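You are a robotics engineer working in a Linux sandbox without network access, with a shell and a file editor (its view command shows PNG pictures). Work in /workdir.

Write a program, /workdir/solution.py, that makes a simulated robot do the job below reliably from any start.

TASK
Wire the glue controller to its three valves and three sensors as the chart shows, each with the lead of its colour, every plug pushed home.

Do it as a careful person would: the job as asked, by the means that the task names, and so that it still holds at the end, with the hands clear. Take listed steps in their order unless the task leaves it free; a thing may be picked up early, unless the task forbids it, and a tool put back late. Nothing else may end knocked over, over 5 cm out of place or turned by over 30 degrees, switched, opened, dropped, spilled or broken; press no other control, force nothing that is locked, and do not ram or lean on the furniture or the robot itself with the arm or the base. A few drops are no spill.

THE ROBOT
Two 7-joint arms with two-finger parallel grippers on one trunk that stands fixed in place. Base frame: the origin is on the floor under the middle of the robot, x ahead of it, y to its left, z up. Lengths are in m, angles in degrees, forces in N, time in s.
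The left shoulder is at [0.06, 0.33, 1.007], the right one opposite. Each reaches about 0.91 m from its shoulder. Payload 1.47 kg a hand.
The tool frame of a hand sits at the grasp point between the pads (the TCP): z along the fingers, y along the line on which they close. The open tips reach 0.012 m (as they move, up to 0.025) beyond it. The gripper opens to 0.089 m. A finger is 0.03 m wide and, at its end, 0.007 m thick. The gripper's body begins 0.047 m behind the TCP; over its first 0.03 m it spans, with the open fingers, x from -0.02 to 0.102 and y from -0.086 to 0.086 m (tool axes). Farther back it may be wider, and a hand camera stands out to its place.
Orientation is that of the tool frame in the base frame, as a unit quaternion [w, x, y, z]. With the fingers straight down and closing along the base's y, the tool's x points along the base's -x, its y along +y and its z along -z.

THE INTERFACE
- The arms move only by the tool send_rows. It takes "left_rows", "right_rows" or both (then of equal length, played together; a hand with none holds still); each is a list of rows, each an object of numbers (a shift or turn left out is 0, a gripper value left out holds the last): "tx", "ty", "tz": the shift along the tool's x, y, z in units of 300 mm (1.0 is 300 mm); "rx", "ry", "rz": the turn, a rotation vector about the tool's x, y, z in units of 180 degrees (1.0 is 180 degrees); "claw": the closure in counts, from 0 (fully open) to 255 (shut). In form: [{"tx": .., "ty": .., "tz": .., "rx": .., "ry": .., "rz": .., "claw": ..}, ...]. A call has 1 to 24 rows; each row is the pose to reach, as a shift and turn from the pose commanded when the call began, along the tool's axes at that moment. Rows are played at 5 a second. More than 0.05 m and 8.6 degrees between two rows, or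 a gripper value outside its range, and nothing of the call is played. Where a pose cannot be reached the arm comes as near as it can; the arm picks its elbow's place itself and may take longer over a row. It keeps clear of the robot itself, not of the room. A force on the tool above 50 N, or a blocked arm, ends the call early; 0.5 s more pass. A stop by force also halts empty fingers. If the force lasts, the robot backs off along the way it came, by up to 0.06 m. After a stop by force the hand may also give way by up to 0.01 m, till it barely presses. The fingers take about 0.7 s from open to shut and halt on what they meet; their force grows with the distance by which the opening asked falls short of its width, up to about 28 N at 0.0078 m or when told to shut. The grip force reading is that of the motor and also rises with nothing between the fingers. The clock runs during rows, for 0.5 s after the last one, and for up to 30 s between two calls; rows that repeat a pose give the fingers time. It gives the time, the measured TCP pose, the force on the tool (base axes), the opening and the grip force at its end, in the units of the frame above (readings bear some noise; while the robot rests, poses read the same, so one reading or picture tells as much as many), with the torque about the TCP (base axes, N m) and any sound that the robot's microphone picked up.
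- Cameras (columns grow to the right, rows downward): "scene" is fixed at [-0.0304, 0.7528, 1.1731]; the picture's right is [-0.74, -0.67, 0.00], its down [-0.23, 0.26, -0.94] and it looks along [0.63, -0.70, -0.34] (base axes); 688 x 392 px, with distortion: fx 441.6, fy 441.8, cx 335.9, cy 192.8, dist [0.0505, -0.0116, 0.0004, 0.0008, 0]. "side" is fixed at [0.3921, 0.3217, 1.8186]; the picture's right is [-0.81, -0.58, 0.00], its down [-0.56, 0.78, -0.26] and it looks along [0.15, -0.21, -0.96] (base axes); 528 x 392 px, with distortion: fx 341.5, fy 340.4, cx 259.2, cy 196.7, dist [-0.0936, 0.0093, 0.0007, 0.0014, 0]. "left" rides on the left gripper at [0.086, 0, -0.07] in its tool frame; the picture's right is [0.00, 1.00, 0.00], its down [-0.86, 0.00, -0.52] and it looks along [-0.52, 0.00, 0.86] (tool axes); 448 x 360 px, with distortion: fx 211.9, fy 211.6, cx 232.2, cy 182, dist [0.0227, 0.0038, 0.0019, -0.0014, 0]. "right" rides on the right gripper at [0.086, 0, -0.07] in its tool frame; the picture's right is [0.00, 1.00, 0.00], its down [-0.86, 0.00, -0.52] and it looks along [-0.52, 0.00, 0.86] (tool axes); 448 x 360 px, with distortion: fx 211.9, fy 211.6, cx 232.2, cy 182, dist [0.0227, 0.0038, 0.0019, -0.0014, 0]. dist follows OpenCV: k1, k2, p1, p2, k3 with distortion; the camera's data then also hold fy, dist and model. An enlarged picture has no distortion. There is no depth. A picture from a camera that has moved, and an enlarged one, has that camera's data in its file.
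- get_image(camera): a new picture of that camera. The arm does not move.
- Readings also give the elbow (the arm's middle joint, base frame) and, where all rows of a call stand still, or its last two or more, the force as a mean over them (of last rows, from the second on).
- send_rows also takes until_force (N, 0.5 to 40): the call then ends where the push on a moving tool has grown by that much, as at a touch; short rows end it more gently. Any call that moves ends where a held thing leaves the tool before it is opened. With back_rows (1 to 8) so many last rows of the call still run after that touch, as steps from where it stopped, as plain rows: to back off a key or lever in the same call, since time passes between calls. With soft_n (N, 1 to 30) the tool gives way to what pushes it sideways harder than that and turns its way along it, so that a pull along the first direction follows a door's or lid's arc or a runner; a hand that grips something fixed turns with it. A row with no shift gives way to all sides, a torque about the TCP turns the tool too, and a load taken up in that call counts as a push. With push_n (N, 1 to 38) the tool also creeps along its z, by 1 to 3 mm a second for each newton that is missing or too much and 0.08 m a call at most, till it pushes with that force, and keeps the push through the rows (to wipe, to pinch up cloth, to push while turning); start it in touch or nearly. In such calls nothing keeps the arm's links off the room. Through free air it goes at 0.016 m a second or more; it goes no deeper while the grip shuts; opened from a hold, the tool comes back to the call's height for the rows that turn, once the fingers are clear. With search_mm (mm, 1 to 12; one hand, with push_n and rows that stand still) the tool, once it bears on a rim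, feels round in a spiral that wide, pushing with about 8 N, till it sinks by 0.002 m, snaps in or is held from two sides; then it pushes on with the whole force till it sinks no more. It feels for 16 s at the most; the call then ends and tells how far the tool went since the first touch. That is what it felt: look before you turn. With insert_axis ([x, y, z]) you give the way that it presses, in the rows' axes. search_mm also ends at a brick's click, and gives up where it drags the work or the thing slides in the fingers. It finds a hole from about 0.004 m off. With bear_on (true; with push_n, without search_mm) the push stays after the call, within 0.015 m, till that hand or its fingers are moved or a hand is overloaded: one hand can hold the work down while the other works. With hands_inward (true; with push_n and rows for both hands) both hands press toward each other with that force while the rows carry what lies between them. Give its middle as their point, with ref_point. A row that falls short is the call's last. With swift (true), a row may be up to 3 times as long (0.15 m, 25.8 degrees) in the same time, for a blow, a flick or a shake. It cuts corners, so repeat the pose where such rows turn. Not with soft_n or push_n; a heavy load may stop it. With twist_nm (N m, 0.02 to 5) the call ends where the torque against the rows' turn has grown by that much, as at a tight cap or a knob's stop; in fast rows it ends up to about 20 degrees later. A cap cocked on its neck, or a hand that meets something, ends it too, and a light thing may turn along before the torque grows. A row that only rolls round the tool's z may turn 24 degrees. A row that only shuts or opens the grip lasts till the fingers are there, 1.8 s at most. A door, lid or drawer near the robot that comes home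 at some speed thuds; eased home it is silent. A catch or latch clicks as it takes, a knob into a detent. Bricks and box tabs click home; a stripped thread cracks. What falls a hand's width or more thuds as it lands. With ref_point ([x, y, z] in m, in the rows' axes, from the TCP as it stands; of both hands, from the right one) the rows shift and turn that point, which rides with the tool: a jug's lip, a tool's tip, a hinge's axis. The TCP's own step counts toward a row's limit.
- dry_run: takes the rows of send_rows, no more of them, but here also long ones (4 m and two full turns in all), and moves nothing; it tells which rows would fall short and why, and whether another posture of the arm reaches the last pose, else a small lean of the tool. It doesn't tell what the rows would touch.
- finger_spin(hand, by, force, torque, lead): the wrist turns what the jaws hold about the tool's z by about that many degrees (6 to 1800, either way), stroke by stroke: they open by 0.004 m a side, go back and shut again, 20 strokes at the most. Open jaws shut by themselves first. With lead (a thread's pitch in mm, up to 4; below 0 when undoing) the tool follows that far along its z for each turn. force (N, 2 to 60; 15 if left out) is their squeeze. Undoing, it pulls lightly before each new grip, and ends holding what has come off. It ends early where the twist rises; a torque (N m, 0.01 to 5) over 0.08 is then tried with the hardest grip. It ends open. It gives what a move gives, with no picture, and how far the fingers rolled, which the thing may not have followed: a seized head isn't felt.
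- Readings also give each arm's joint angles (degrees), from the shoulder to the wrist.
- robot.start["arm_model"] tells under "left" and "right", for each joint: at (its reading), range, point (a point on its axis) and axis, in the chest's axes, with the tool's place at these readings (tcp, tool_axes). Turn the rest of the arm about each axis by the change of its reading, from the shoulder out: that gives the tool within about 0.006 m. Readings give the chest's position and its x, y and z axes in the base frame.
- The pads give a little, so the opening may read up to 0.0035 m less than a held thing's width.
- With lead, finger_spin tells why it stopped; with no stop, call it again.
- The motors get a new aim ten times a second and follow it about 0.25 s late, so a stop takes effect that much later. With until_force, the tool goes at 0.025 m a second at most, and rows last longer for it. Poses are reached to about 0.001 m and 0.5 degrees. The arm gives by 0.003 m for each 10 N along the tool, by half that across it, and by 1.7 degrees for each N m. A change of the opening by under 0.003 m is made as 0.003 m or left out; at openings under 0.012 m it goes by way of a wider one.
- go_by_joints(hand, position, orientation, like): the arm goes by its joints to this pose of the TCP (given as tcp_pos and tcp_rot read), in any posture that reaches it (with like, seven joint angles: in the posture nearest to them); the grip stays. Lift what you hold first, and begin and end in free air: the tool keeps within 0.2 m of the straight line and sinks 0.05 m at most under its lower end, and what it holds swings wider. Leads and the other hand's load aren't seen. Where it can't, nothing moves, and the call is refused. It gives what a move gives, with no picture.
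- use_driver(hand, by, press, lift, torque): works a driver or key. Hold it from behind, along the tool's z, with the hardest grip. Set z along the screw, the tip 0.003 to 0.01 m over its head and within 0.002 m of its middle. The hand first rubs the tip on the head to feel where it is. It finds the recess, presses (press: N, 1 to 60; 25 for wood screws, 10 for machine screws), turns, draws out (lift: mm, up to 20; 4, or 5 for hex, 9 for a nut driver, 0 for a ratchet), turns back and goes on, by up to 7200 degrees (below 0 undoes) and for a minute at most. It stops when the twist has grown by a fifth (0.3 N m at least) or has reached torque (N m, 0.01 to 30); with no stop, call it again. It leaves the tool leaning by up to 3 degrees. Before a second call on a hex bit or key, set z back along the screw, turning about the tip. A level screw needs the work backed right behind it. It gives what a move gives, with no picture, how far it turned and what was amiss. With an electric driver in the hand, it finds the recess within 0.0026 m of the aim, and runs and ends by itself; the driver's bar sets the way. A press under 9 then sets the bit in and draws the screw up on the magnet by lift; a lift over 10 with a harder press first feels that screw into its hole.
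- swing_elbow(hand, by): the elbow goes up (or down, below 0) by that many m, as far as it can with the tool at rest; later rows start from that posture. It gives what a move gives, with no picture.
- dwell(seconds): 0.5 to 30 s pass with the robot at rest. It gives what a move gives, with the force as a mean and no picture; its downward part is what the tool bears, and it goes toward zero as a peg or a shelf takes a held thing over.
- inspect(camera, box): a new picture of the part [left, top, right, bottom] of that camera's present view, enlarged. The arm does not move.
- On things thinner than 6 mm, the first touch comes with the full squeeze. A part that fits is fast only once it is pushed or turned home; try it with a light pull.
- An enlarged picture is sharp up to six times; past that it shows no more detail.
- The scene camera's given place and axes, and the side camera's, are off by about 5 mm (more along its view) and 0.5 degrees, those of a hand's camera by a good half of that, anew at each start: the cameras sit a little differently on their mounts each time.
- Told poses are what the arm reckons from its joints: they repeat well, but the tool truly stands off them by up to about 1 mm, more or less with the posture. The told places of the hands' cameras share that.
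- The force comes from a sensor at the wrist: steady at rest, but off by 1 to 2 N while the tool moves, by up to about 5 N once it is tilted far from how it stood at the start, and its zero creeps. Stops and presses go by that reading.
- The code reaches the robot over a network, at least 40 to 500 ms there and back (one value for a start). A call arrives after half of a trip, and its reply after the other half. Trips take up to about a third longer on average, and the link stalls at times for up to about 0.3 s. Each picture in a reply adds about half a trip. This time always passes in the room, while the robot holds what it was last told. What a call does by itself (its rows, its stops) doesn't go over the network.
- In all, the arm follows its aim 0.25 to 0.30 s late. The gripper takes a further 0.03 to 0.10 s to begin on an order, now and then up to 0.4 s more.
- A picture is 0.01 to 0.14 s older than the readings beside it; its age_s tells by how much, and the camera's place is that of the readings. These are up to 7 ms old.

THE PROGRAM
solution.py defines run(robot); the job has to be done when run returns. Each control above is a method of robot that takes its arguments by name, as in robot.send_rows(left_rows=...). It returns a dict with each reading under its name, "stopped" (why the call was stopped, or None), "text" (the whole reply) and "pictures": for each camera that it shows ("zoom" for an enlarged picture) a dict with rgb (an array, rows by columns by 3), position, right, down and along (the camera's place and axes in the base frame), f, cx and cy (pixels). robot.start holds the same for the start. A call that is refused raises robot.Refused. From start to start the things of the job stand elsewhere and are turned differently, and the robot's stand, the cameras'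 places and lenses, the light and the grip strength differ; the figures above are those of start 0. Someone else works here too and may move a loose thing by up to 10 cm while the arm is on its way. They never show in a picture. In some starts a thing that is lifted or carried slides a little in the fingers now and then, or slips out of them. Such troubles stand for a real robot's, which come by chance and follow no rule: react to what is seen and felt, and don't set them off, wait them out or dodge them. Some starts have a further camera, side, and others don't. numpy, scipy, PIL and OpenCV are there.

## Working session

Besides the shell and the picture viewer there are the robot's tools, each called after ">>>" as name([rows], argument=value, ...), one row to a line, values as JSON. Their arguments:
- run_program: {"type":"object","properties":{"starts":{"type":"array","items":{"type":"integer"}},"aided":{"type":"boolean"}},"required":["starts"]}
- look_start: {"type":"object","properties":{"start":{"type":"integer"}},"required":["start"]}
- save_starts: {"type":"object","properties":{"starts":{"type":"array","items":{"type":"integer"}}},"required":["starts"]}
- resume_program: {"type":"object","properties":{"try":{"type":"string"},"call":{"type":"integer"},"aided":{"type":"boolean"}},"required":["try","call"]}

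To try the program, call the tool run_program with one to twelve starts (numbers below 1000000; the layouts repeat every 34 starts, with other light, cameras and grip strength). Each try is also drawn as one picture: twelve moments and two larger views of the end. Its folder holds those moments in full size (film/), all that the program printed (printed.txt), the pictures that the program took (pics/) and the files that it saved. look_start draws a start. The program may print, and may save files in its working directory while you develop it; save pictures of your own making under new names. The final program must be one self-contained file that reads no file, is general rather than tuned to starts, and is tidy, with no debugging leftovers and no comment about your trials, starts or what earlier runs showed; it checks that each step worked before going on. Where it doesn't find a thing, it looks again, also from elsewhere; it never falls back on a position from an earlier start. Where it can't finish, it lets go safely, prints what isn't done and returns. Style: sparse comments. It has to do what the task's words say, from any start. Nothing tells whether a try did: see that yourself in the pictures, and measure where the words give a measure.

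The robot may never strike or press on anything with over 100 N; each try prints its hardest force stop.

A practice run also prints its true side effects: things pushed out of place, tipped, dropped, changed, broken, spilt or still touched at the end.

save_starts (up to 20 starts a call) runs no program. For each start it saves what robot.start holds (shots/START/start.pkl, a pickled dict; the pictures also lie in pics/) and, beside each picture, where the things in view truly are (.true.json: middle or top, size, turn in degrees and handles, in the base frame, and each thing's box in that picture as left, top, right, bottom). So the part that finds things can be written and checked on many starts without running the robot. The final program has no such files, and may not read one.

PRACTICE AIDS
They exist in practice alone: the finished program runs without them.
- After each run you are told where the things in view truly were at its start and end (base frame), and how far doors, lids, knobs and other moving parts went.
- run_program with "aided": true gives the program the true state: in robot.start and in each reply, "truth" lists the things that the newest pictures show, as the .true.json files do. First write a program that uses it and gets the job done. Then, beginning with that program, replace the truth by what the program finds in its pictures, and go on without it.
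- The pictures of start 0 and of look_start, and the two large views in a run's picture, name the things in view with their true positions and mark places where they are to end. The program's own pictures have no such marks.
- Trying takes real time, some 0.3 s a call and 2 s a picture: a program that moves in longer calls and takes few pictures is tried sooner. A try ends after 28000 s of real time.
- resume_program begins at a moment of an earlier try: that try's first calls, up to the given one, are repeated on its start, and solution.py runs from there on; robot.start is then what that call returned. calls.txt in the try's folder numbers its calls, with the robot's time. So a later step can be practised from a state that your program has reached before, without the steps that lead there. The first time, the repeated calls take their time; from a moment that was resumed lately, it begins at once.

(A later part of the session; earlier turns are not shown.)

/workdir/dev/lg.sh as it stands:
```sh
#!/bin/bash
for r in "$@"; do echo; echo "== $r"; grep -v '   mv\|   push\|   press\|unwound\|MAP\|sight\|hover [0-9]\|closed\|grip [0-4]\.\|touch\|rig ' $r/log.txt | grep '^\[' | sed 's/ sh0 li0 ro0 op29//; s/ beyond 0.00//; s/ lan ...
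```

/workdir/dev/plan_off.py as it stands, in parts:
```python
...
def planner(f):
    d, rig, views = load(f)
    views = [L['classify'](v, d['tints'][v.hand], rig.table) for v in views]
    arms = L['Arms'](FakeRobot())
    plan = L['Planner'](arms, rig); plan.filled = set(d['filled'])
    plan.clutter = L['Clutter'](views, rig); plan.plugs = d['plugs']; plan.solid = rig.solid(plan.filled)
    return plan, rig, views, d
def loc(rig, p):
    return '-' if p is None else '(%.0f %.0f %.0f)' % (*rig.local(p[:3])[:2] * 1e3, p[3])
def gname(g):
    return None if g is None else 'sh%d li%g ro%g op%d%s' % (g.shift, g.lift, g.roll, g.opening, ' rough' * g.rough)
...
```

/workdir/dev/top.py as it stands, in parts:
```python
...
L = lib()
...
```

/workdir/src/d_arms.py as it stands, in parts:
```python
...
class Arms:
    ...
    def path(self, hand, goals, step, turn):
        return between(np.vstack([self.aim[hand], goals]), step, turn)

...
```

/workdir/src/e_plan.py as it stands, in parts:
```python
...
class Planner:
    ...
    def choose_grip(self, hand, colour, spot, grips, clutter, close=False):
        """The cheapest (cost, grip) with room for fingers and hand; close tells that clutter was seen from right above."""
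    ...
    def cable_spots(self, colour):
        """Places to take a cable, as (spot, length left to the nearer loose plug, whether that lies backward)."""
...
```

View /tmp/a.png

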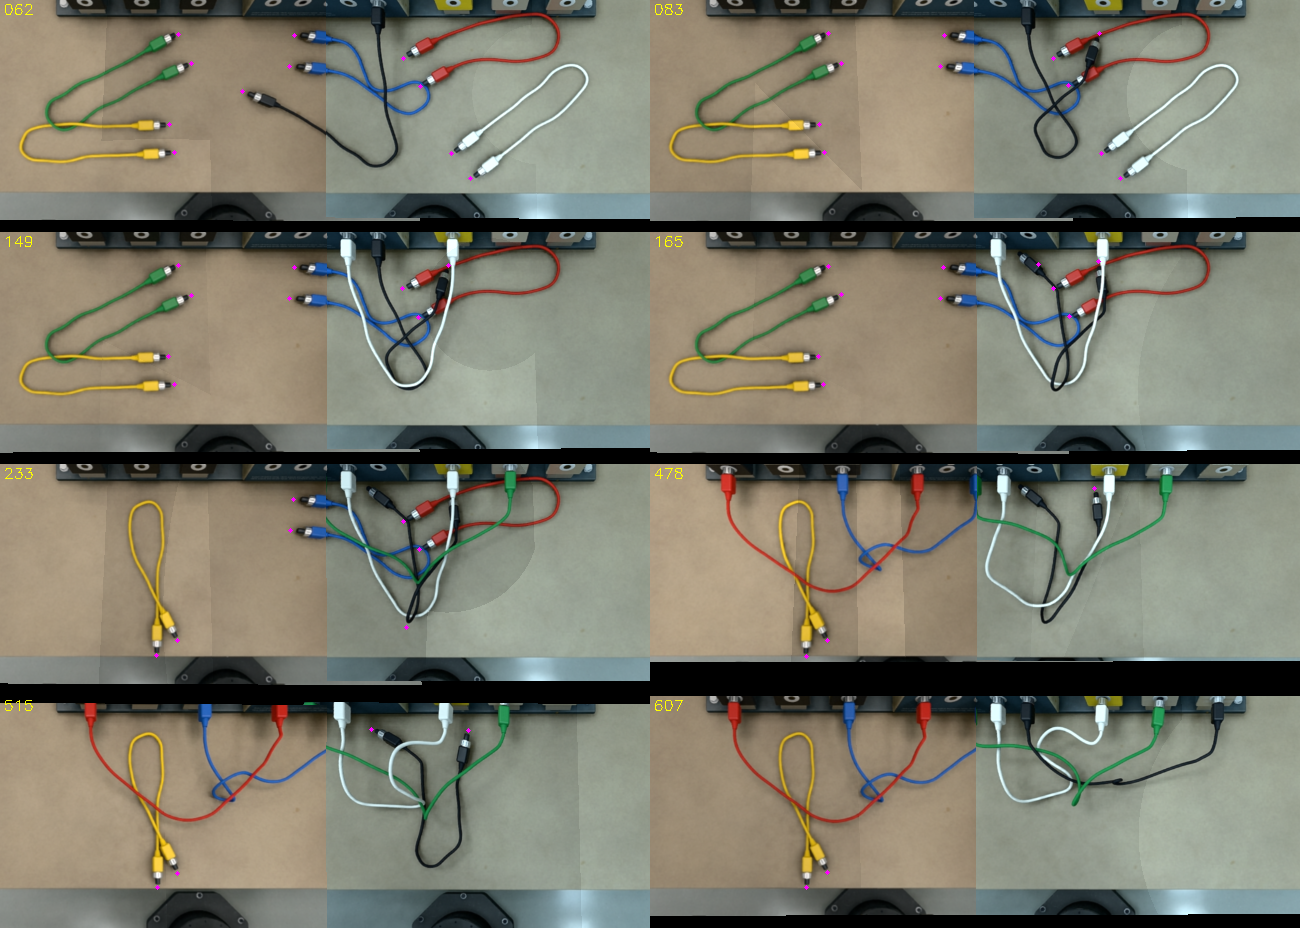

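```bash
cd /workdir; cat > /tmp/t2.py <<'E'
import sys; sys.path.insert(0,'/workdir/dev')
from plan_off import *
plan, rig, views, d = planner(sys.argv[1]); c=sys.argv[2]
for spot,b,back in plan.cable_spots(c):
    print(loc(rig,spot),'%.2f'%b,back,[(h,'%.1f'%x[0],gname(x[1])) for h in ('left','right') for x in [plan.choose_grip(h,c,spot,L['CABLE_GRIPS'],plan.clutter)]])
E
python3 /tmp/t2.py runs/020_start9/607_map.pkl yellow; dev/lg.sh runs/020_start0 runs/020_start10 runs/020_start11 runs/020_start12
```

```text
(29 280 -99) 0.21 False [('left', 'inf', None), ('right', 'inf', None)]
(29 285 -85) 0.21 False [('left', 'inf', None), ('right', 'inf', None)]
(36 269 -137) 0.20 False [('left', 'inf', None), ('right', 'inf', None)]
(30 278 -107) 0.21 False [('left', 'inf', None), ('right', 'inf', None)]
(30 285 -84) 0.21 False [('left', 'inf', None), ('right', 'inf', None)]
(36 301 125) 0.21 False [('left', 'inf', None), ('right', 'inf', None)]
(47 263 -162) 0.19 False [('left', 'inf', None), ('right', 'inf', None)]
(46 309 157) 0.21 False [('left', 'inf', None), ('right', 'inf', None)]
(60 261 -178) 0.17 False [('left', 'inf', None), ('right', 'inf', None)]
(60 312 171) 0.19 False [('left', 'inf', None), ('right', 'inf', None)]
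(75 261 -176) 0.16 False [('left', 'inf', None), ('right', 'inf', None)]
(75 312 -176) 0.18 False [('left', 'inf', None), ('right', 'inf', None)]
(90 260 -179) 0.14 False [('left', 'inf', None), ('right', 'inf', None)]
(90 310 -170) 0.16 False [('left', 'inf', None), ('right', 'inf', None)]
(105 261 171) 0.13 False [('left', 'inf', None), ('right', 'inf', None)]
(105 307 -166) 0.14 False [('left', 'inf', None), ('right', 'inf', None)]
(120 264 166) 0.11 False [('left', 'inf', None), ('right', 'inf', None)]
(120 303 -157) 0.13 False [('left', 'inf', None), ('right', 'inf', None)]
(135 267 171) 0.10 False [('left', 'inf', None), ('right', 'inf', None)]
(144 291 -145) 0.10 False [('left', '16.8', 'sh13 li-0.5 ro0 op16 rough'), ('right', 'inf', None)]
(154 284 -153) 0.08 False [('left', '17.3', 'sh13 li-0.5 ro0 op16 rough'), ('right', 'inf', None)]
(150 286 -149) 0.09 False [('left', '17.2', 'sh13 li-0.5 ro0 op16 rough'), ('right', 'inf', None)]
(165 279 -157) 0.07 False [('left', '16.3', 'sh13 li-0.5 ro0 op16 rough'), ('right', 'inf', None)]

== runs/020_start0

[31 35] red right 0.9 (79 -296 103) -> port 1 landing (100 -200 -83)
[46 81] held askew [ 0.6573  0.1739  0.8216 -0.0593 15.9064  0.    ] 0.0034
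[60 127] green left 1.1 (130 197 -57) -> port 4 landing (110 -240 -82) +
[93 195] green right -4.4 (77 -216 -66) -> encoder +
[122 238] blue left 1.3 (150 122 66) sh-3 li0 ro0 op22 -> port 3 landing (110 240 82)
[130 260] SNAG [-0.3 -0.3 -0.9]
[140 274] blue left 3.3 (124 123 16) -> port 3 landing (110 240 82) +
[175 340] blue left -2.2 (114 224 67) sh0 li3.8 ro0 op24 -> valve C +
[205 383] yellow left 1.3 (163 299 -67) -> port 2 landing (130 370 88) +
[237 445] yellow left -4.6 (54 325 47) -> valve B +
[267 487] red left 1.6 (116 -344 -56) -> port 1 landing (100 360 81) +
[300 556] red left -4.2 (100 346 57) -> valve A +
[330 597] white right 1.6 (191 -178 90) -> port 5 landing (130 -290 -88) +
[363 658] white right -4.1 (106 -258 -74) -> photo eye +
[393 696] black left 1.7 (154 62 -108) -> port 6 landing (130 -330 -88) +
[425 760] black right -3.9 (135 -334 -83) -> pressure +
== runs/020_start10

[32 49] red right 1.2 (129 -215 93) -> port 1 landing (100 350 81) +
[66 123] red left -4.5 (60 282 42) -> valve A +
[96 177] white right 1.6 (193 -182 104) -> port 5 landing (130 -290 -87) +
[129 244] white right -4.5 (66 -236 -52) -> photo eye +
[158 284] yellow left 2.0 (228 250 -73) -> valve B landing (100 480 78) +
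[190 353] yellow left -4.1 (107 470 34) -> port 2 +
[221 420] blue right 3.5 (96 29 77) sh-10 li0 ro0 op22 rough -> (110 -280 -90) landing (140 10 97)
[241 472] blue left 1.9 (111 -276 -78) -> valve C landing (110 430 82) +
[275 546] blue left -4.2 (102 392 68) -> port 3 +
[307 612] black right 4.5 (172 -82 -81) sh-10 li0 ro0 op22 rough -> (130 -290 -90) landing (140 -0 92)
[327 663] black right 1.8 (131 -289 -81) -> port 6 landing (100 -390 -82) +
[361 738] black right -4.3 (93 -351 -54) -> pressure +
[391 784] green left 5.4 (126 241 -63) sh13 li-0.5 ro0 op16 rough beyond 0.05 -> (130 -0 90) landing (90 -270 -81)
[411 839] dry left hand would fall short: row 11, 12, 13 (row 11: the arm is stretched; short by 0.016 m and 20.0 degrees; another
[412 839] green right 6.0 (60 -225 -49) sh13 li-0.5 ro0 op12 rough beyond 0.10 -> (120 -430 90) landing (120 -480 -90)
[414 844] grip 16.5 sh13 li-0.5 ro0 op12 rough (60 -225 -46)
[420 848] green right 8.2 (110 -47 79) sh13 li-0.5 ro0 op16 rough beyond 0.25 -> (120 -420 90) landing (120 -480 -90)
[438 896] green right 7.5 (90 -403 92) sh13 li-0.5 ro0 op16 rough beyond 0.08 -> (110 -440 -60) landing (140 -370 109)
[458 944] green right 3.9 (138 -361 -113) -> encoder landing (130 -0 88) +
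[493 1019] dry left hand would fall short: row 3 (row 3: the arm is stretched; short by 0.016 m and 4.0 degrees; another posture o
[494 1019] green right 2.8 (117 -216 83) sh13 li-0.5 ro0 op16 rough beyond 0.15 -> (130 -420 -90)
[510 1059] green left 0.5 (77 -388 -53) sh10 li3.8 ro0 op22 rough -> (130 -0 105)
[516 1073] pick failed [ 0.0007 -0.0016  0.004   0.1887  0.34   -0.103 ] None
[524 1079] green right 2.4 (90 -336 3) sh13 li-0.5 ro0 op16 rough beyond 0.07 back -> (130 -480 -113)
[530 1091] SNAG [ 3.5  0.9 -3.1]
[541 1102] green right -2.1 (98 -394 -62) -> port 4 +
== runs/020_start11

[32 44] dry left hand would fall short: row 2 (row 2: the arm is stretched; short by 0.015 m and 2.0 degrees; another posture of t
[33 44] dry left hand would fall short: row 2 (row 2: the arm is stretched; short by 0.015 m and 2.0 degrees; another posture of t
[34 44] blue right 0.8 (87 -23 67) -> port 3 landing (150 -240 -92) +
[67 112] blue left -3.8 (146 -229 -83) -> valve C +
[96 176] red right 0.9 (94 -228 111) -> port 1 landing (130 -150 -88) +
[128 245] red left -3.5 (129 -135 -69) sh-3 li0 ro0 op22 -> valve A +
[158 321] green right 1.2 (160 123 -95) -> encoder landing (130 -30 88)
[173 373] held askew [ 0.6094 -0.3702  0.8171 -0.0271 29.0708  0.    ] 0.0005
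[188 426] yellow left 1.5 (221 214 -97) -> port 2 landing (140 360 90) +
[221 494] yellow left -4.0 (131 353 70) -> valve B +
[250 537] green right 1.6 (63 -327 -57) -> port 4 landing (100 -260 -81) +
[282 606] green right -3.9 (41 -207 -52) -> encoder +
[311 653] white right 2.2 (230 -151 83) -> port 5 landing (130 -320 -88)
[315 660] grip 11.5 sh0 li3.8 ro0 op24 (230 -150 83)
[321 664] white right 3.8 (248 -154 76) sh0 li3.8 ro0 op24 -> port 5 landing (130 -320 -88)
[325 672] grip 10.5 sh0 li3.8 ro0 op24 (247 -154 77)
[331 676] black right 2.1 (185 -54 -88) sh-3 li0 ro0 op22 -> port 6 landing (130 -330 -87) +
[362 742] black right -3.9 (132 -314 -78) -> pressure +
[392 790] white right 4.9 (231 -156 85) sh3 li0 ro0 op22 -> photo eye landing (120 -430 -85)
[396 797] grip 11.5 sh0 li3.8 ro0 op24 (230 -155 85)
[402 801] white right 5.7 (248 -154 76) sh3 li0 ro0 op22 -> photo eye landing (120 -430 -85)
[406 809] grip 12.3 sh10 li3.8 ro0 op22 rough (247 -154 76)
[412 813] white right 6.7 (249 -154 75) -> photo eye landing (130 -440 -88)
[416 821] grip 13.5 sh10 li3.8 ro0 op22 rough (247 -153 76)
[422 825] white right 7.7 (231 -156 84) sh0 li0 ro0 op22 -> photo eye landing (130 -440 -88)
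[426 832] grip 12.5 sh0 li3.8 ro0 op24 (230 -156 85)
[432 836] white right 10.3 (258 -200 78) sh13 li-0.5 ro0 op16 rough beyond 0.05 -> (120 -410 90) landing (120 -480 -90)
[450 885] white right 5.6 (110 -411 76) -> photo eye landing (160 -430 -95) +
[484 957] white right -2.1 (95 -366 -56) sh0 li3.8 ro0 op24 -> port 5 +
== runs/020_start12

[33 55] yellow left 1.6 (173 204 -73) -> port 2 landing (150 290 92) +
[65 133] yellow left -3.9 (138 218 89) -> valve B +
[95 187] red right 0.8 (90 -269 76) -> port 1 landing (130 400 88) +
[129 274] red left -3.7 (66 361 61) sh3 li0 ro0 op22 -> valve A +
[158 324] white right 1.5 (189 -234 60) -> port 5 landing (130 -290 -88) +
[190 403] white right -4.0 (121 -264 -82) -> photo eye +
[220 463] black right 1.7 (241 20 -69) -> port 6 landing (130 -330 -88) +
[253 544] black right -4.3 (89 -289 -63) -> pressure +
[283 604] blue right 3.9 (112 7 87) sh-10 li0 ro0 op22 rough -> (130 420 90) landing (150 80 -94)
[303 665] blue left 1.8 (137 72 -77) -> valve C landing (140 -40 -90) +
[336 747] blue left -4.1 (114 8 -79) -> port 3 +
[366 800] dry right hand would fall short: row 2 (row 2: the arm is stretched; short by 0.023 m and 4.0 degrees; another posture o
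[367 800] green left 4.2 (50 126 -90) sh0 li4.4 ro15 op22 rough -> (130 20 -60) landing (180 350 96)
[375 824] SNAG [ 0.5  1.2 -3.4]
[385 836] green left 7.9 (75 208 62) sh13 li-0.5 ro0 op16 rough beyond 0.25 -> (130 440 90) landing (130 360 -90)
[387 844] grip 15.3 sh13 li-0.5 ro0 op12 rough (65 221 64)
[393 848] dry right hand would fall short: row 3, 4 (row 3: the arm is stretched; short by 0.039 m and 11.0 degrees; another postu
[394 848] green left 14.4 (103 119 -123) sh10 li3.8 ro0 op22 rough -> (130 10 -60) landing (160 330 93)
[398 859] grip 9.1 sh0 li3.8 ro0 op24 (101 122 -122)
[415 908] green right 3.5 (171 333 63) -> encoder landing (100 -480 -78)
[421 923] pick failed [-0.0051 -0.0005 -0.0019  0.4878 -0.2908 -0.1293] None
[429 931] green right 5.4 (172 332 64) sh0 li0 ro0 op22 -> port 4 landing (130 -330 -88)
[435 948] pick failed [-0.0054 -0.0011  0.0127  0.4294 -0.4349  0.1648] stopped in row 3 (right hand): the force on the tool chang
[444 958] green left 8.5 (191 299 62) sh13 li-0.5 ro0 op16 rough beyond 0.04 -> (110 460 60) landing (180 240 -106)
[463 1018] dry right hand would fall short: row 2, 3, 5, 6 (row 2: the arm is stretched; short by 0.038 m and 6.0 degrees; another
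[464 1018] green right 5.3 (99 460 60) -> encoder landing (150 -20 92)
[474 1035] dry right hand would fall short: row 2, 3, 5, 6 (row 2: the arm is stretched; short by 0.038 m and 6.0 degrees; another
[475 1035] dry right hand would fall short: row 2, 3, 5, 6 (row 2: the arm is stretched; short by 0.038 m and 6.0 degrees; another
[476 1035] dry left hand would fall short: row 9, 10 (row 9: the arm is stretched; short by 0.031 m and 3.0 degrees; another postu
[477 1035] green right 7.3 (99 460 60) sh0 li0 ro0 op22 -> encoder landing (150 -20 92)
[484 1054] pick failed [ 0.0015 -0.0011 -0.0013 -0.0293  0.0314 -0.1352] None
[492 1062] dry right hand would fall short: row 2, 3, 5, 6 (row 2: the arm is stretched; short by 0.039 m and 7.0 degrees; another
[493 1062] dry right hand would fall short: row 2, 3, 5, 6 (row 2: the arm is stretched; short by 0.039 m and 7.0 degrees; another
[494 1062] dry left hand would fall short: row 9, 10 (row 9: the arm is stretched; short by 0.026 m and 3.0 degrees; another postu
[495 1062] dry right hand would fall short: row 2, 3, 5, 6 (row 2: the arm is stretched; short by 0.039 m and 7.0 degrees; another
[496 1062] green left 8.2 (176 230 -96) -> (150 310 60) landing (130 -20 -84)
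[518 1129] green right 8.0 (162 321 89) -> encoder landing (100 -480 -78) +
[552 1219] green right -3.8 (148 -489 -87) -> port 4 +
```

```bash
cd /workdir; f() { awk -v a=$2 -v b=$3 '{n=substr($1,2)+0} n>=a && n<=b' runs/020_start$1/log.txt | grep -v 'mv . \[0.3, .\?0.53' | cut -c1-210; }; f 7 191 204; f 7 569 585; f 7 590 595;  f 7 622 628; f 7 637 645
```

```text
[191 415] STEP yellow left cost -4.3 (86 254 63) sh0 li0 ro0 op29 beyond 0.00 -> valve B landing -
[192 422]    mv l [0.509, 0.14, 0.845, 63.089, 30.0, 0.0] err  F [-0.2, 0.1, 0.5] w 0.0285 [32, 16, 2, 120, -38, 55, 123]  
[194 425]    mv l [0.563, 0.113, 0.845, 62.443, 30.0, 0.0] err  F [0.0, 0.2, 0.5] w 0.0285 [34, 26, 0, 106, -36, 58, 118]  
[195 425] hover 0.83 [0.0865 0.2529 0.0103] [63.2  2. ] true-est [0.7, 1.1, -2.7] tilt 0
[195 425] grip 0.0 sh0 li0 ro0 op29 (86 253 63)
[196 428]    mv l [0.589, 0.163, 0.793, 63.175, 30.0, 0.0] err  F [0.2, 0.3, 0.4] w 0.0285 [30, 31, -4, 108, -39, 49, 118]  
[197 430]    mv l [0.589, 0.163, 0.771, 63.175, 30.0, 0.0] err  F [-0.1, 0.0, 0.7] w 0.0285 [31, 34, -4, 108, -40, 46, 120]  
[198 431]    mv l [0.589, 0.163, 0.771, 63.175, 30.0, 0.0] err  F [0.0, -0.1, 0.8] w 0.0152 [31, 34, -4, 108, -40, 46, 120]  
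[198 431] closed 0.0152 short 0.0004 False
[199 436]    mv l [0.586, 0.21, 0.816, 0.03, 30.0, 0.0] err [-11.7, -27.1, 50.0, 35.1, 0.1, 0.1] F [0.1, 0.1, 0.5] w 0.0000 [26, 13, -3, 125, -46, 35, 94] stopped in row 6 (left hand): the held thing left the t
[200 439]    mv l [0.436, 0.181, 1.04, 0.03, 22.0, 0.0] err  F [0.0, 0.6, 0.1] w 0.0889 [33, -30, -6, 139, -16, 52, 35]  
[200 439]    mv r [0.436, -0.339, 1.04, 0.03, 22.0, 0.0] err  F [0.0, -0.4, -0.1] w 0.0889 [25, -41, -22, 144, -20, 53, 15]  
[204 439] MAP red:(63 -195 99),(111 -201 97) yel: whi:(202 -247 84),(252 -244 85) bla:(242 -89 -71),(195 -73 -71)
[569 1190] STEP red left cost -2.7 (97 383 23) sh0 li0 ro0 op29 beyond 0.00 -> valve A landing -
[570 1196]    mv l [0.496, 0.332, 0.845, 22.617, 30.0, 0.0] err  F [0.0, 0.0, 0.4] w 0.0289 [-6, -3, 2, 150, -67, 10, 83]  
[572 1198]    mv l [0.523, 0.263, 0.845, 31.262, 30.0, 0.0] err  F [0.1, -0.4, 0.7] w 0.0289 [1, 3, 10, 141, -60, 24, 96]  
[573 1198] hover 0.75 [0.0968 0.3797 0.0093] [ 25.3 -10.6] true-est [-1.0, 1.2, 1.3] tilt -14
[573 1198] grip 3.1 sh-10 li0 ro0 op22 rough (97 380 25)
[574 1201]    mv l [0.571, 0.295, 0.798, 25.301, 19.426, 0.0] err  F [-0.4, -0.2, 0.3] w 0.0215 [-5, 17, 8, 131, -39, 18, 64]  
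[575 1203]    mv l [0.567, 0.293, 0.777, 25.301, 19.426, 0.0] err  F [-0.3, 0.0, 0.4] w 0.0215 [-2, 20, 6, 131, -44, 16, 69]  
[576 1205]    mv l [0.567, 0.293, 0.777, 25.301, 19.426, 0.0] err  F [-0.2, -0.5, 1.0] w 0.0156 [-2, 20, 6, 132, -44, 16, 69]  
[576 1205] closed 0.0156 short -0.0003 False
[577 1214]    mv l [0.559, 0.219, 0.796, 110.422, 30.0, 0.0] err  F [-0.1, -0.6, 0.4] w 0.0156 [17, 36, 6, 96, -26, 72, 146]  
[578 1216]    mv l [0.559, 0.219, 0.771, 110.422, 30.0, 0.0] err  F [-0.1, -0.7, 0.5] w 0.0156 [17, 39, 5, 96, -27, 69, 148]  
[579 1218]    mv l [0.559, 0.219, 0.771, 110.422, 30.0, 0.0] err  F [-0.2, -0.9, 0.7] w 0.0215 [17, 39, 5, 96, -27, 69, 148]  
[580 1220]    mv l [0.559, 0.219, 0.861, 110.422, 30.0, 0.0] err  F [-0.1, -0.9, 0.4] w 0.0215 [18, 30, 5, 94, -25, 79, 143]  
[581 1223]    mv l [0.436, 0.181, 1.04, 0.03, 22.0, 0.0] err  F [-0.4, -0.2, -0.2] w 0.0889 [29, -30, -2, 140, -14, 51, 33]  
[581 1223]    mv r [0.436, -0.339, 1.04, 0.03, 22.0, 0.0] err  F [0.9, -0.4, 0.4] w 0.0885 [23, -40, -20, 145, -18, 53, 13]  
[585 1223] MAP red:(126 329 95)
[590 1232] hover 0.74 [0.1267 0.3259 0.0155] [ 92.7 -12.6] true-est [-0.0, 2.1, -3.9] tilt -15
[590 1232] grip 2.2 sh-3 li0 ro0 op22 (127 326 93)
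[591 1235]    mv l [0.554, 0.241, 0.804, 92.69, 17.44, 0.0] err  F [-0.3, -0.7, 0.0] w 0.0215 [3, 24, 14, 114, -29, 52, 129]  
[592 1237]    mv l [0.555, 0.236, 0.782, 92.69, 17.44, 0.0] err  F [-0.2, -0.6, 0.2] w 0.0215 [4, 27, 13, 114, -30, 50, 131]  
[593 1238]    mv l [0.555, 0.236, 0.782, 92.69, 17.44, 0.0] err  F [-0.1, -0.6, 0.8] w 0.0175 [4, 27, 14, 114, -30, 50, 131]  
[593 1238] closed 0.0175 short -0.0003 False
[593 1238] pick failed [ 0.0001  0.0006 -0.0003 -0.1454  0.2192  0.0148] None
[594 1240]    mv l [0.555, 0.236, 0.782, 92.69, 17.44, 0.0] err  F [-0.2, -0.6, 0.1] w 0.0222 [4, 27, 14, 114, -30, 50, 131]  
[595 1241]    mv l [0.554, 0.249, 0.841, 92.69, 17.44, 0.0] err  F [-0.3, -0.6, 0.1] w 0.0222 [2, 20, 14, 114, -26, 56, 125]  
[622 1280]    mv l [0.556, 0.231, 0.784, 90.679, 16.311, 0.0] err  F [-0.4, -0.7, 0.4] w 0.0215 [-17, 32, 37, 113, -43, 55, 137]  
[623 1282]    mv l [0.556, 0.231, 0.784, 90.679, 16.311, 0.0] err  F [-0.2, -0.5, 0.4] w 0.0164 [-17, 32, 37, 113, -43, 55, 137]  
[623 1282] closed 0.0164 short -0.0007 False
[624 1292]    mv l [0.594, 0.308, 0.796, 97.497, 30.0, 0.0] err  F [0.0, -0.5, 0.5] w 0.0164 [-13, 37, 31, 101, -50, 70, 141]  
[625 1294]    mv l [0.594, 0.308, 0.771, 97.497, 30.0, 0.0] err [-0.5, 0.4, 5.0, -0.2, 0.1, -0.4] F [0.0, -0.5, 1.6] w 0.0164 [-12, 39, 30, 101, -51, 68, 142] stopped in row 3 (left hand): the force on the tool
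[626 1295]    mv l [0.593, 0.309, 0.776, 97.294, 30.138, -0.368] err  F [-0.1, -0.6, 0.6] w 0.0215 [-12, 39, 30, 101, -51, 68, 142]  
[627 1297]    mv l [0.594, 0.308, 0.861, 97.497, 30.0, 0.0] err  F [-0.1, -0.6, 0.4] w 0.0215 [-13, 31, 32, 99, -44, 75, 135]  
[628 1301]    mv l [0.411, 0.251, 1.04, 0.03, 22.0, 0.0] err [2.4, -0.2, 0.9, -0.1, -0.3, 0.1] F [-0.2, 0.0, -0.1] w 0.0889 [4, -41, 10, 146, 2, 53, 11]  
[628 1301]    mv r [0.411, -0.409, 1.04, 0.03, 22.0, 0.0] err  F [0.7, -0.2, 0.8] w 0.0889 [20, -47, -28, 146, -23, 56, 5]  
[637 1310] hover 0.77 [0.0898 0.4121 0.0162] [ 90.6 -11.9] true-est [0.0, 1.9, -4.5] tilt -14
[637 1310] grip 2.4 sh-10 li0 ro0 op22 rough (90 412 91)
[638 1312]    mv l [0.591, 0.32, 0.806, 90.597, 18.137, 0.0] err  F [-0.2, -0.7, 0.5] w 0.0215 [-33, 36, 46, 108, -51, 62, 130]  
[639 1314]    mv l [0.591, 0.315, 0.784, 90.597, 18.137, 0.0] err  F [-0.3, -0.7, 0.5] w 0.0215 [-31, 38, 44, 108, -52, 60, 133]  
[640 1316]    mv l [0.591, 0.315, 0.784, 90.597, 18.137, 0.0] err  F [-0.1, -0.6, 0.5] w 0.0160 [-31, 38, 44, 108, -52, 60, 133]  
[640 1316] closed 0.0160 short -0.0003 False
[641 1324]    mv l [0.567, 0.259, 0.796, 105.368, 30.0, 0.0] err  F [-0.3, -0.7, 0.8] w 0.0160 [-15, 42, 41, 98, -50, 79, 152]  
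[642 1327]    mv l [0.567, 0.259, 0.771, 105.368, 30.0, 0.0] err [1.5, -1.2, 4.9, 0.3, 0.1, 0.2] F [-0.1, -0.5, 1.3] w 0.0160 [-15, 44, 41, 98, -52, 78, 154] stopped in row 3 (left hand): the force on the tool 
[643 1328]    mv l [0.568, 0.258, 0.776, 105.618, 30.139, 0.173] err  F [-0.1, -0.6, 0.6] w 0.0215 [-15, 44, 41, 98, -52, 78, 154]  
[644 1330]    mv l [0.567, 0.259, 0.861, 105.368, 30.0, 0.0] err [-0.4, 1.8, 0.5, 0.2, -0.3, 0.2] F [0.3, -0.5, 0.6] w 0.0215 [-18, 35, 45, 98, -46, 84, 148]  
[645 1334]    mv l [0.411, 0.251, 1.04, 0.03, 22.0, 0.0] err [-0.2, 2.4, 0.2, -0.5, 0.1, -0.5] F [0.0, -0.3, 0.1] w 0.0885 [0, -42, 12, 147, 6, 52, 8]  
[645 1334]    mv r [0.411, -0.409, 1.04, 0.03, 22.0, 0.0] err  F [0.8, -0.2, 0.4] w 0.0889 [20, -47, -28, 146, -23, 56, 5]  
```

```bash
cd /workdir; f() { awk -v a=$2 -v b=$3 '{n=substr($1,2)+0} n>=a && n<=b' runs/020_start$1/log.txt | grep -v 'mv . \[0.3, .\?0.53' | cut -c1-210; }; f 12 415 424; f 12 464 470; f 12 481 485; python3 dev/top.py runs/020_start7 /tmp/a.png 204 288 307 371 472 568 585 615 632 675
```

```text
[415 908] STEP green right cost 3.5 (171 333 63) sh0 li0 ro0 op29 beyond 0.00 -> encoder landing (100 -480 -78)
[416 916]    mv r [0.375, 0.168, 0.845, 63.155, 30.0, 0.0] err [-5.6, -0.9, -2.6, 0.4, -0.4, 0.1] F [0.2, -0.7, 0.3] w 0.0288 [58, 20, 2, 127, 19, 4, -22]  
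[418 918]    mv r [0.43, 0.139, 0.845, 66.796, 30.0, 0.0] err [-4.4, -1.0, -2.3, 0.3, -0.3, 0.3] F [0.5, -0.8, -0.4] w 0.0288 [41, 21, 12, 124, 27, 8, -42]  
[419 918] hover 0.96 [0.174  0.3323 0.0083] [65.1  0. ] true-est [1.5, 0.2, -0.1] tilt 0
[419 918] grip 0.0 sh0 li0 ro0 op29 (174 332 65)
[420 921]    mv r [0.452, 0.191, 0.793, 65.148, 30.0, 0.0] err [-5.4, -0.3, -2.0, 0.5, -0.3, -0.1] F [0.3, -0.7, -0.1] w 0.0288 [48, 36, 8, 111, 22, 5, -35]  
[421 923]    mv r [0.452, 0.191, 0.771, 65.148, 30.0, 0.0] err [-5.1, -0.5, -1.9, 0.5, -0.3, -0.1] F [0.2, -0.7, 0.3] w 0.0288 [46, 39, 9, 110, 22, 2, -36]  
[421 923] pick failed [-0.0051 -0.0005 -0.0019  0.4878 -0.2908 -0.1293] None
[422 924]    mv r [0.452, 0.191, 0.771, 65.148, 30.0, 0.0] err [-5.6, -0.2, -2.2, 0.6, -0.2, 0.2] F [-0.1, -0.2, 1.9] w 0.0328 [46, 39, 10, 110, 22, 2, -36]  
[423 926]    mv r [0.452, 0.191, 0.831, 65.148, 30.0, 0.0] err [-5.8, -0.6, -2.4, 0.5, -0.2, 0.1] F [0.0, -0.8, -0.1] w 0.0328 [48, 31, 6, 112, 21, 10, -32]  
[424 931]    mv l [0.362, 0.201, 1.04, -0.099, 22.0, 0.0] err  F [0.1, 0.3, 0.1] w 0.0884 [17, -48, 10, 150, -2, 57, 26]  
[424 931]    mv r [0.36, -0.459, 1.04, -0.099, 22.0, 0.0] err [1.6, -0.8, -0.8, 0.4, -0.2, -0.1] F [0.6, -0.9, -0.2] w 0.0888 [6, -53, -27, 149, -18, 60, -9]  
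[464 1018] STEP green right cost 5.3 (99 460 60) sh0 li0 ro0 op29 beyond 0.00 -> encoder landing (150 -20 92)
[465 1027]    mv r [0.446, 0.299, 0.845, 60.478, 30.0, 0.0] err [0.8, -0.4, -1.7, -0.2, -0.1, 0.2] F [0.6, -0.7, -0.5] w 0.0288 [47, 44, 14, 87, -18, 20, 9]  
[467 1029]    mv r [0.498, 0.265, 0.845, 62.123, 30.0, 0.0] err [1.2, -0.6, -1.8, -0.2, -0.0, -0.0] F [0.6, -0.8, -0.1] w 0.0288 [38, 46, 18, 86, -16, 21, 0]  
[468 1029] hover 0.83 [0.1014 0.4555 0.0067] [64.9  8.5] true-est [-0.3, 0.2, 4.5] tilt 0
[468 1029] grip 4.8 sh-10 li0 ro0 op22 rough (101 455 65)
[469 1035]    mv l [0.386, 0.131, 1.04, -0.099, 22.0, 0.0] err  F [-0.1, 0.4, -0.2] w 0.0888 [18, -34, 16, 141, -3, 54, 35]  
[469 1035]    mv r [0.386, -0.389, 1.04, -0.099, 22.0, 0.0] err  F [0.8, -0.8, -0.1] w 0.0884 [2, -49, -12, 151, -8, 56, -5]  
[481 1047] hover 0.85 [0.1037 0.4555 0.013 ] [61.8  2.1] true-est [2.0, 0.1, -1.8] tilt 0
[481 1047] grip 3.3 sh-10 li0 ro0 op22 rough (103 456 62)
[482 1050]    mv r [0.518, 0.306, 0.793, 61.778, 30.0, 0.0] err [2.0, -1.1, -1.5, -0.0, 0.1, -0.2] F [0.7, -0.9, -0.2] w 0.0224 [37, 62, 24, 68, -30, 26, 6]  
[483 1052]    mv r [0.518, 0.306, 0.771, 61.778, 30.0, 0.0] err  F [0.5, -0.5, 0.0] w 0.0224 [38, 64, 23, 67, -31, 24, 7]  
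[484 1054]    mv r [0.518, 0.306, 0.771, 61.778, 30.0, 0.0] err  F [0.2, -0.5, 0.4] w 0.0208 [38, 64, 23, 67, -31, 24, 7]  
[484 1054] closed 0.0208 short -0.0013 False
[484 1054] pick failed [ 0.0015 -0.0011 -0.0013 -0.0293  0.0314 -0.1352] None
[485 1055]    mv r [0.518, 0.306, 0.771, 61.778, 30.0, 0.0] err  F [0.3, -0.2, 0.3] w 0.0244 [38, 64, 23, 67, -31, 24, 7]  
```

View /tmp/a.png

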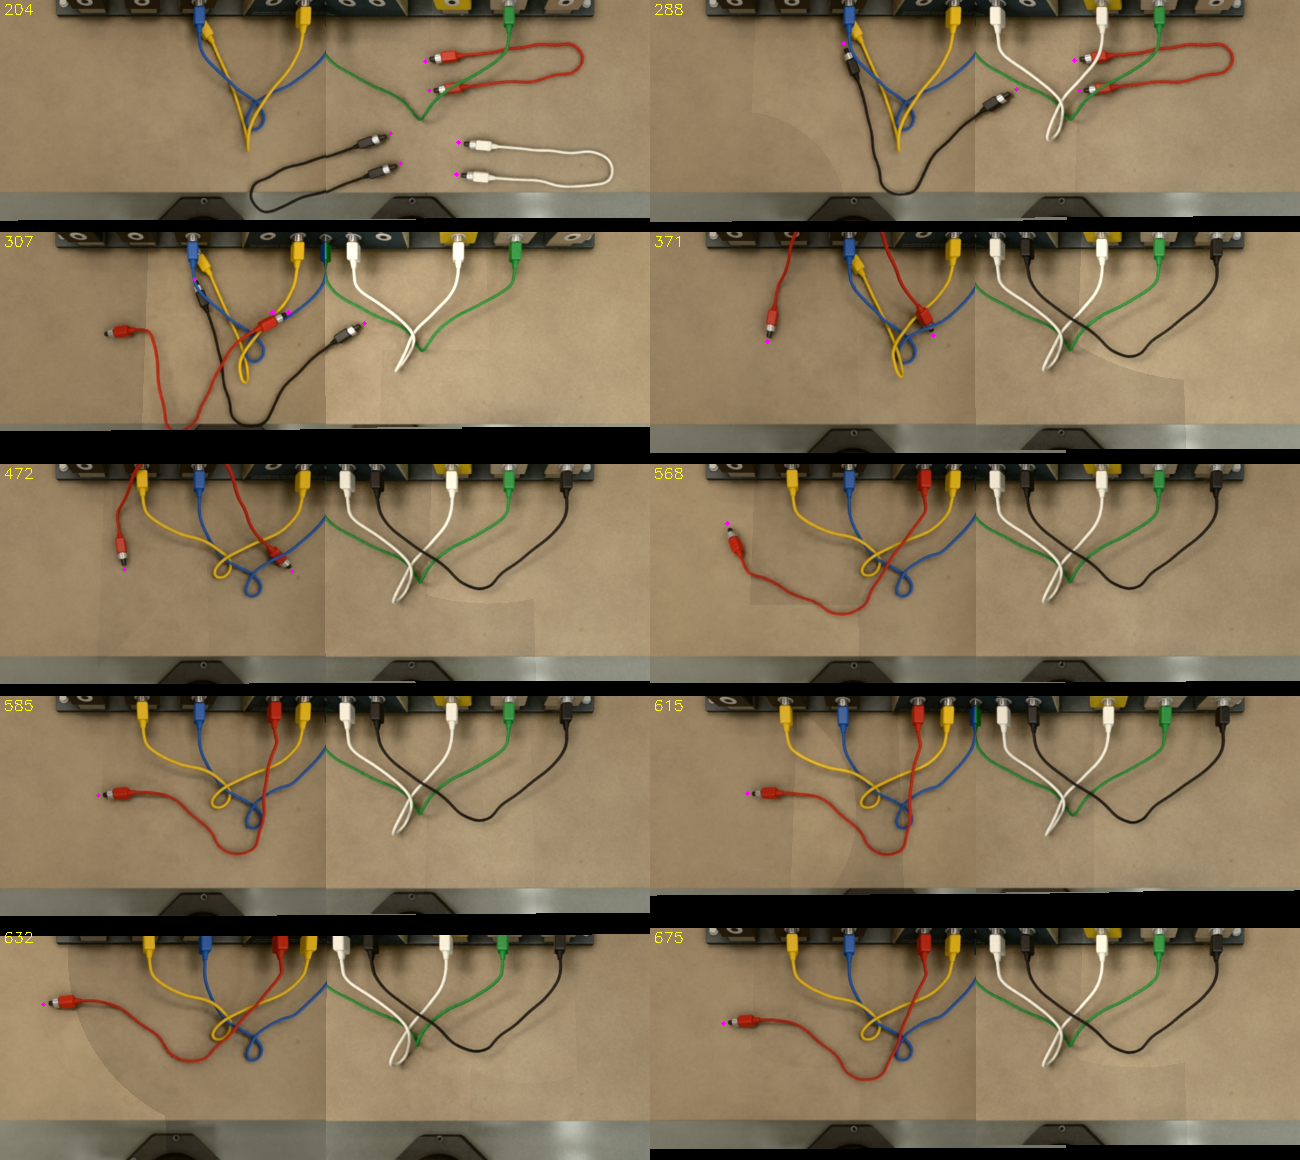

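```bash
cd /workdir; python3 dev/top.py runs/020_start10 /tmp/a.png 31 390 410 437 457 492 509 540; python3 dev/top.py runs/020_start12 /tmp/b.png 365 384 414 462 517 551;  grep MAP runs/020_start10/log.txt | tail -11
```

```text
[390 784] MAP gre:(100 196 -63),(142 168 -66)
[410 839] MAP gre:(170 -7 -167),(9 -308 -68)
[419 848] MAP gre:(169 -8 -169),(10 -309 -70)
[437 896] MAP gre:(88 -325 89),(165 -471 -176)
[457 944] MAP gre:(120 -451 -74),(138 -361 -113)
[492 1019] MAP gre:(156 -79 121)
[509 1059] MAP gre:(77 -388 -53)
[523 1079] MAP gre:(78 -388 -51)
[540 1102] MAP gre:(98 -394 -62)
[571 1164] MAP 
[726 1398] MAP 
```

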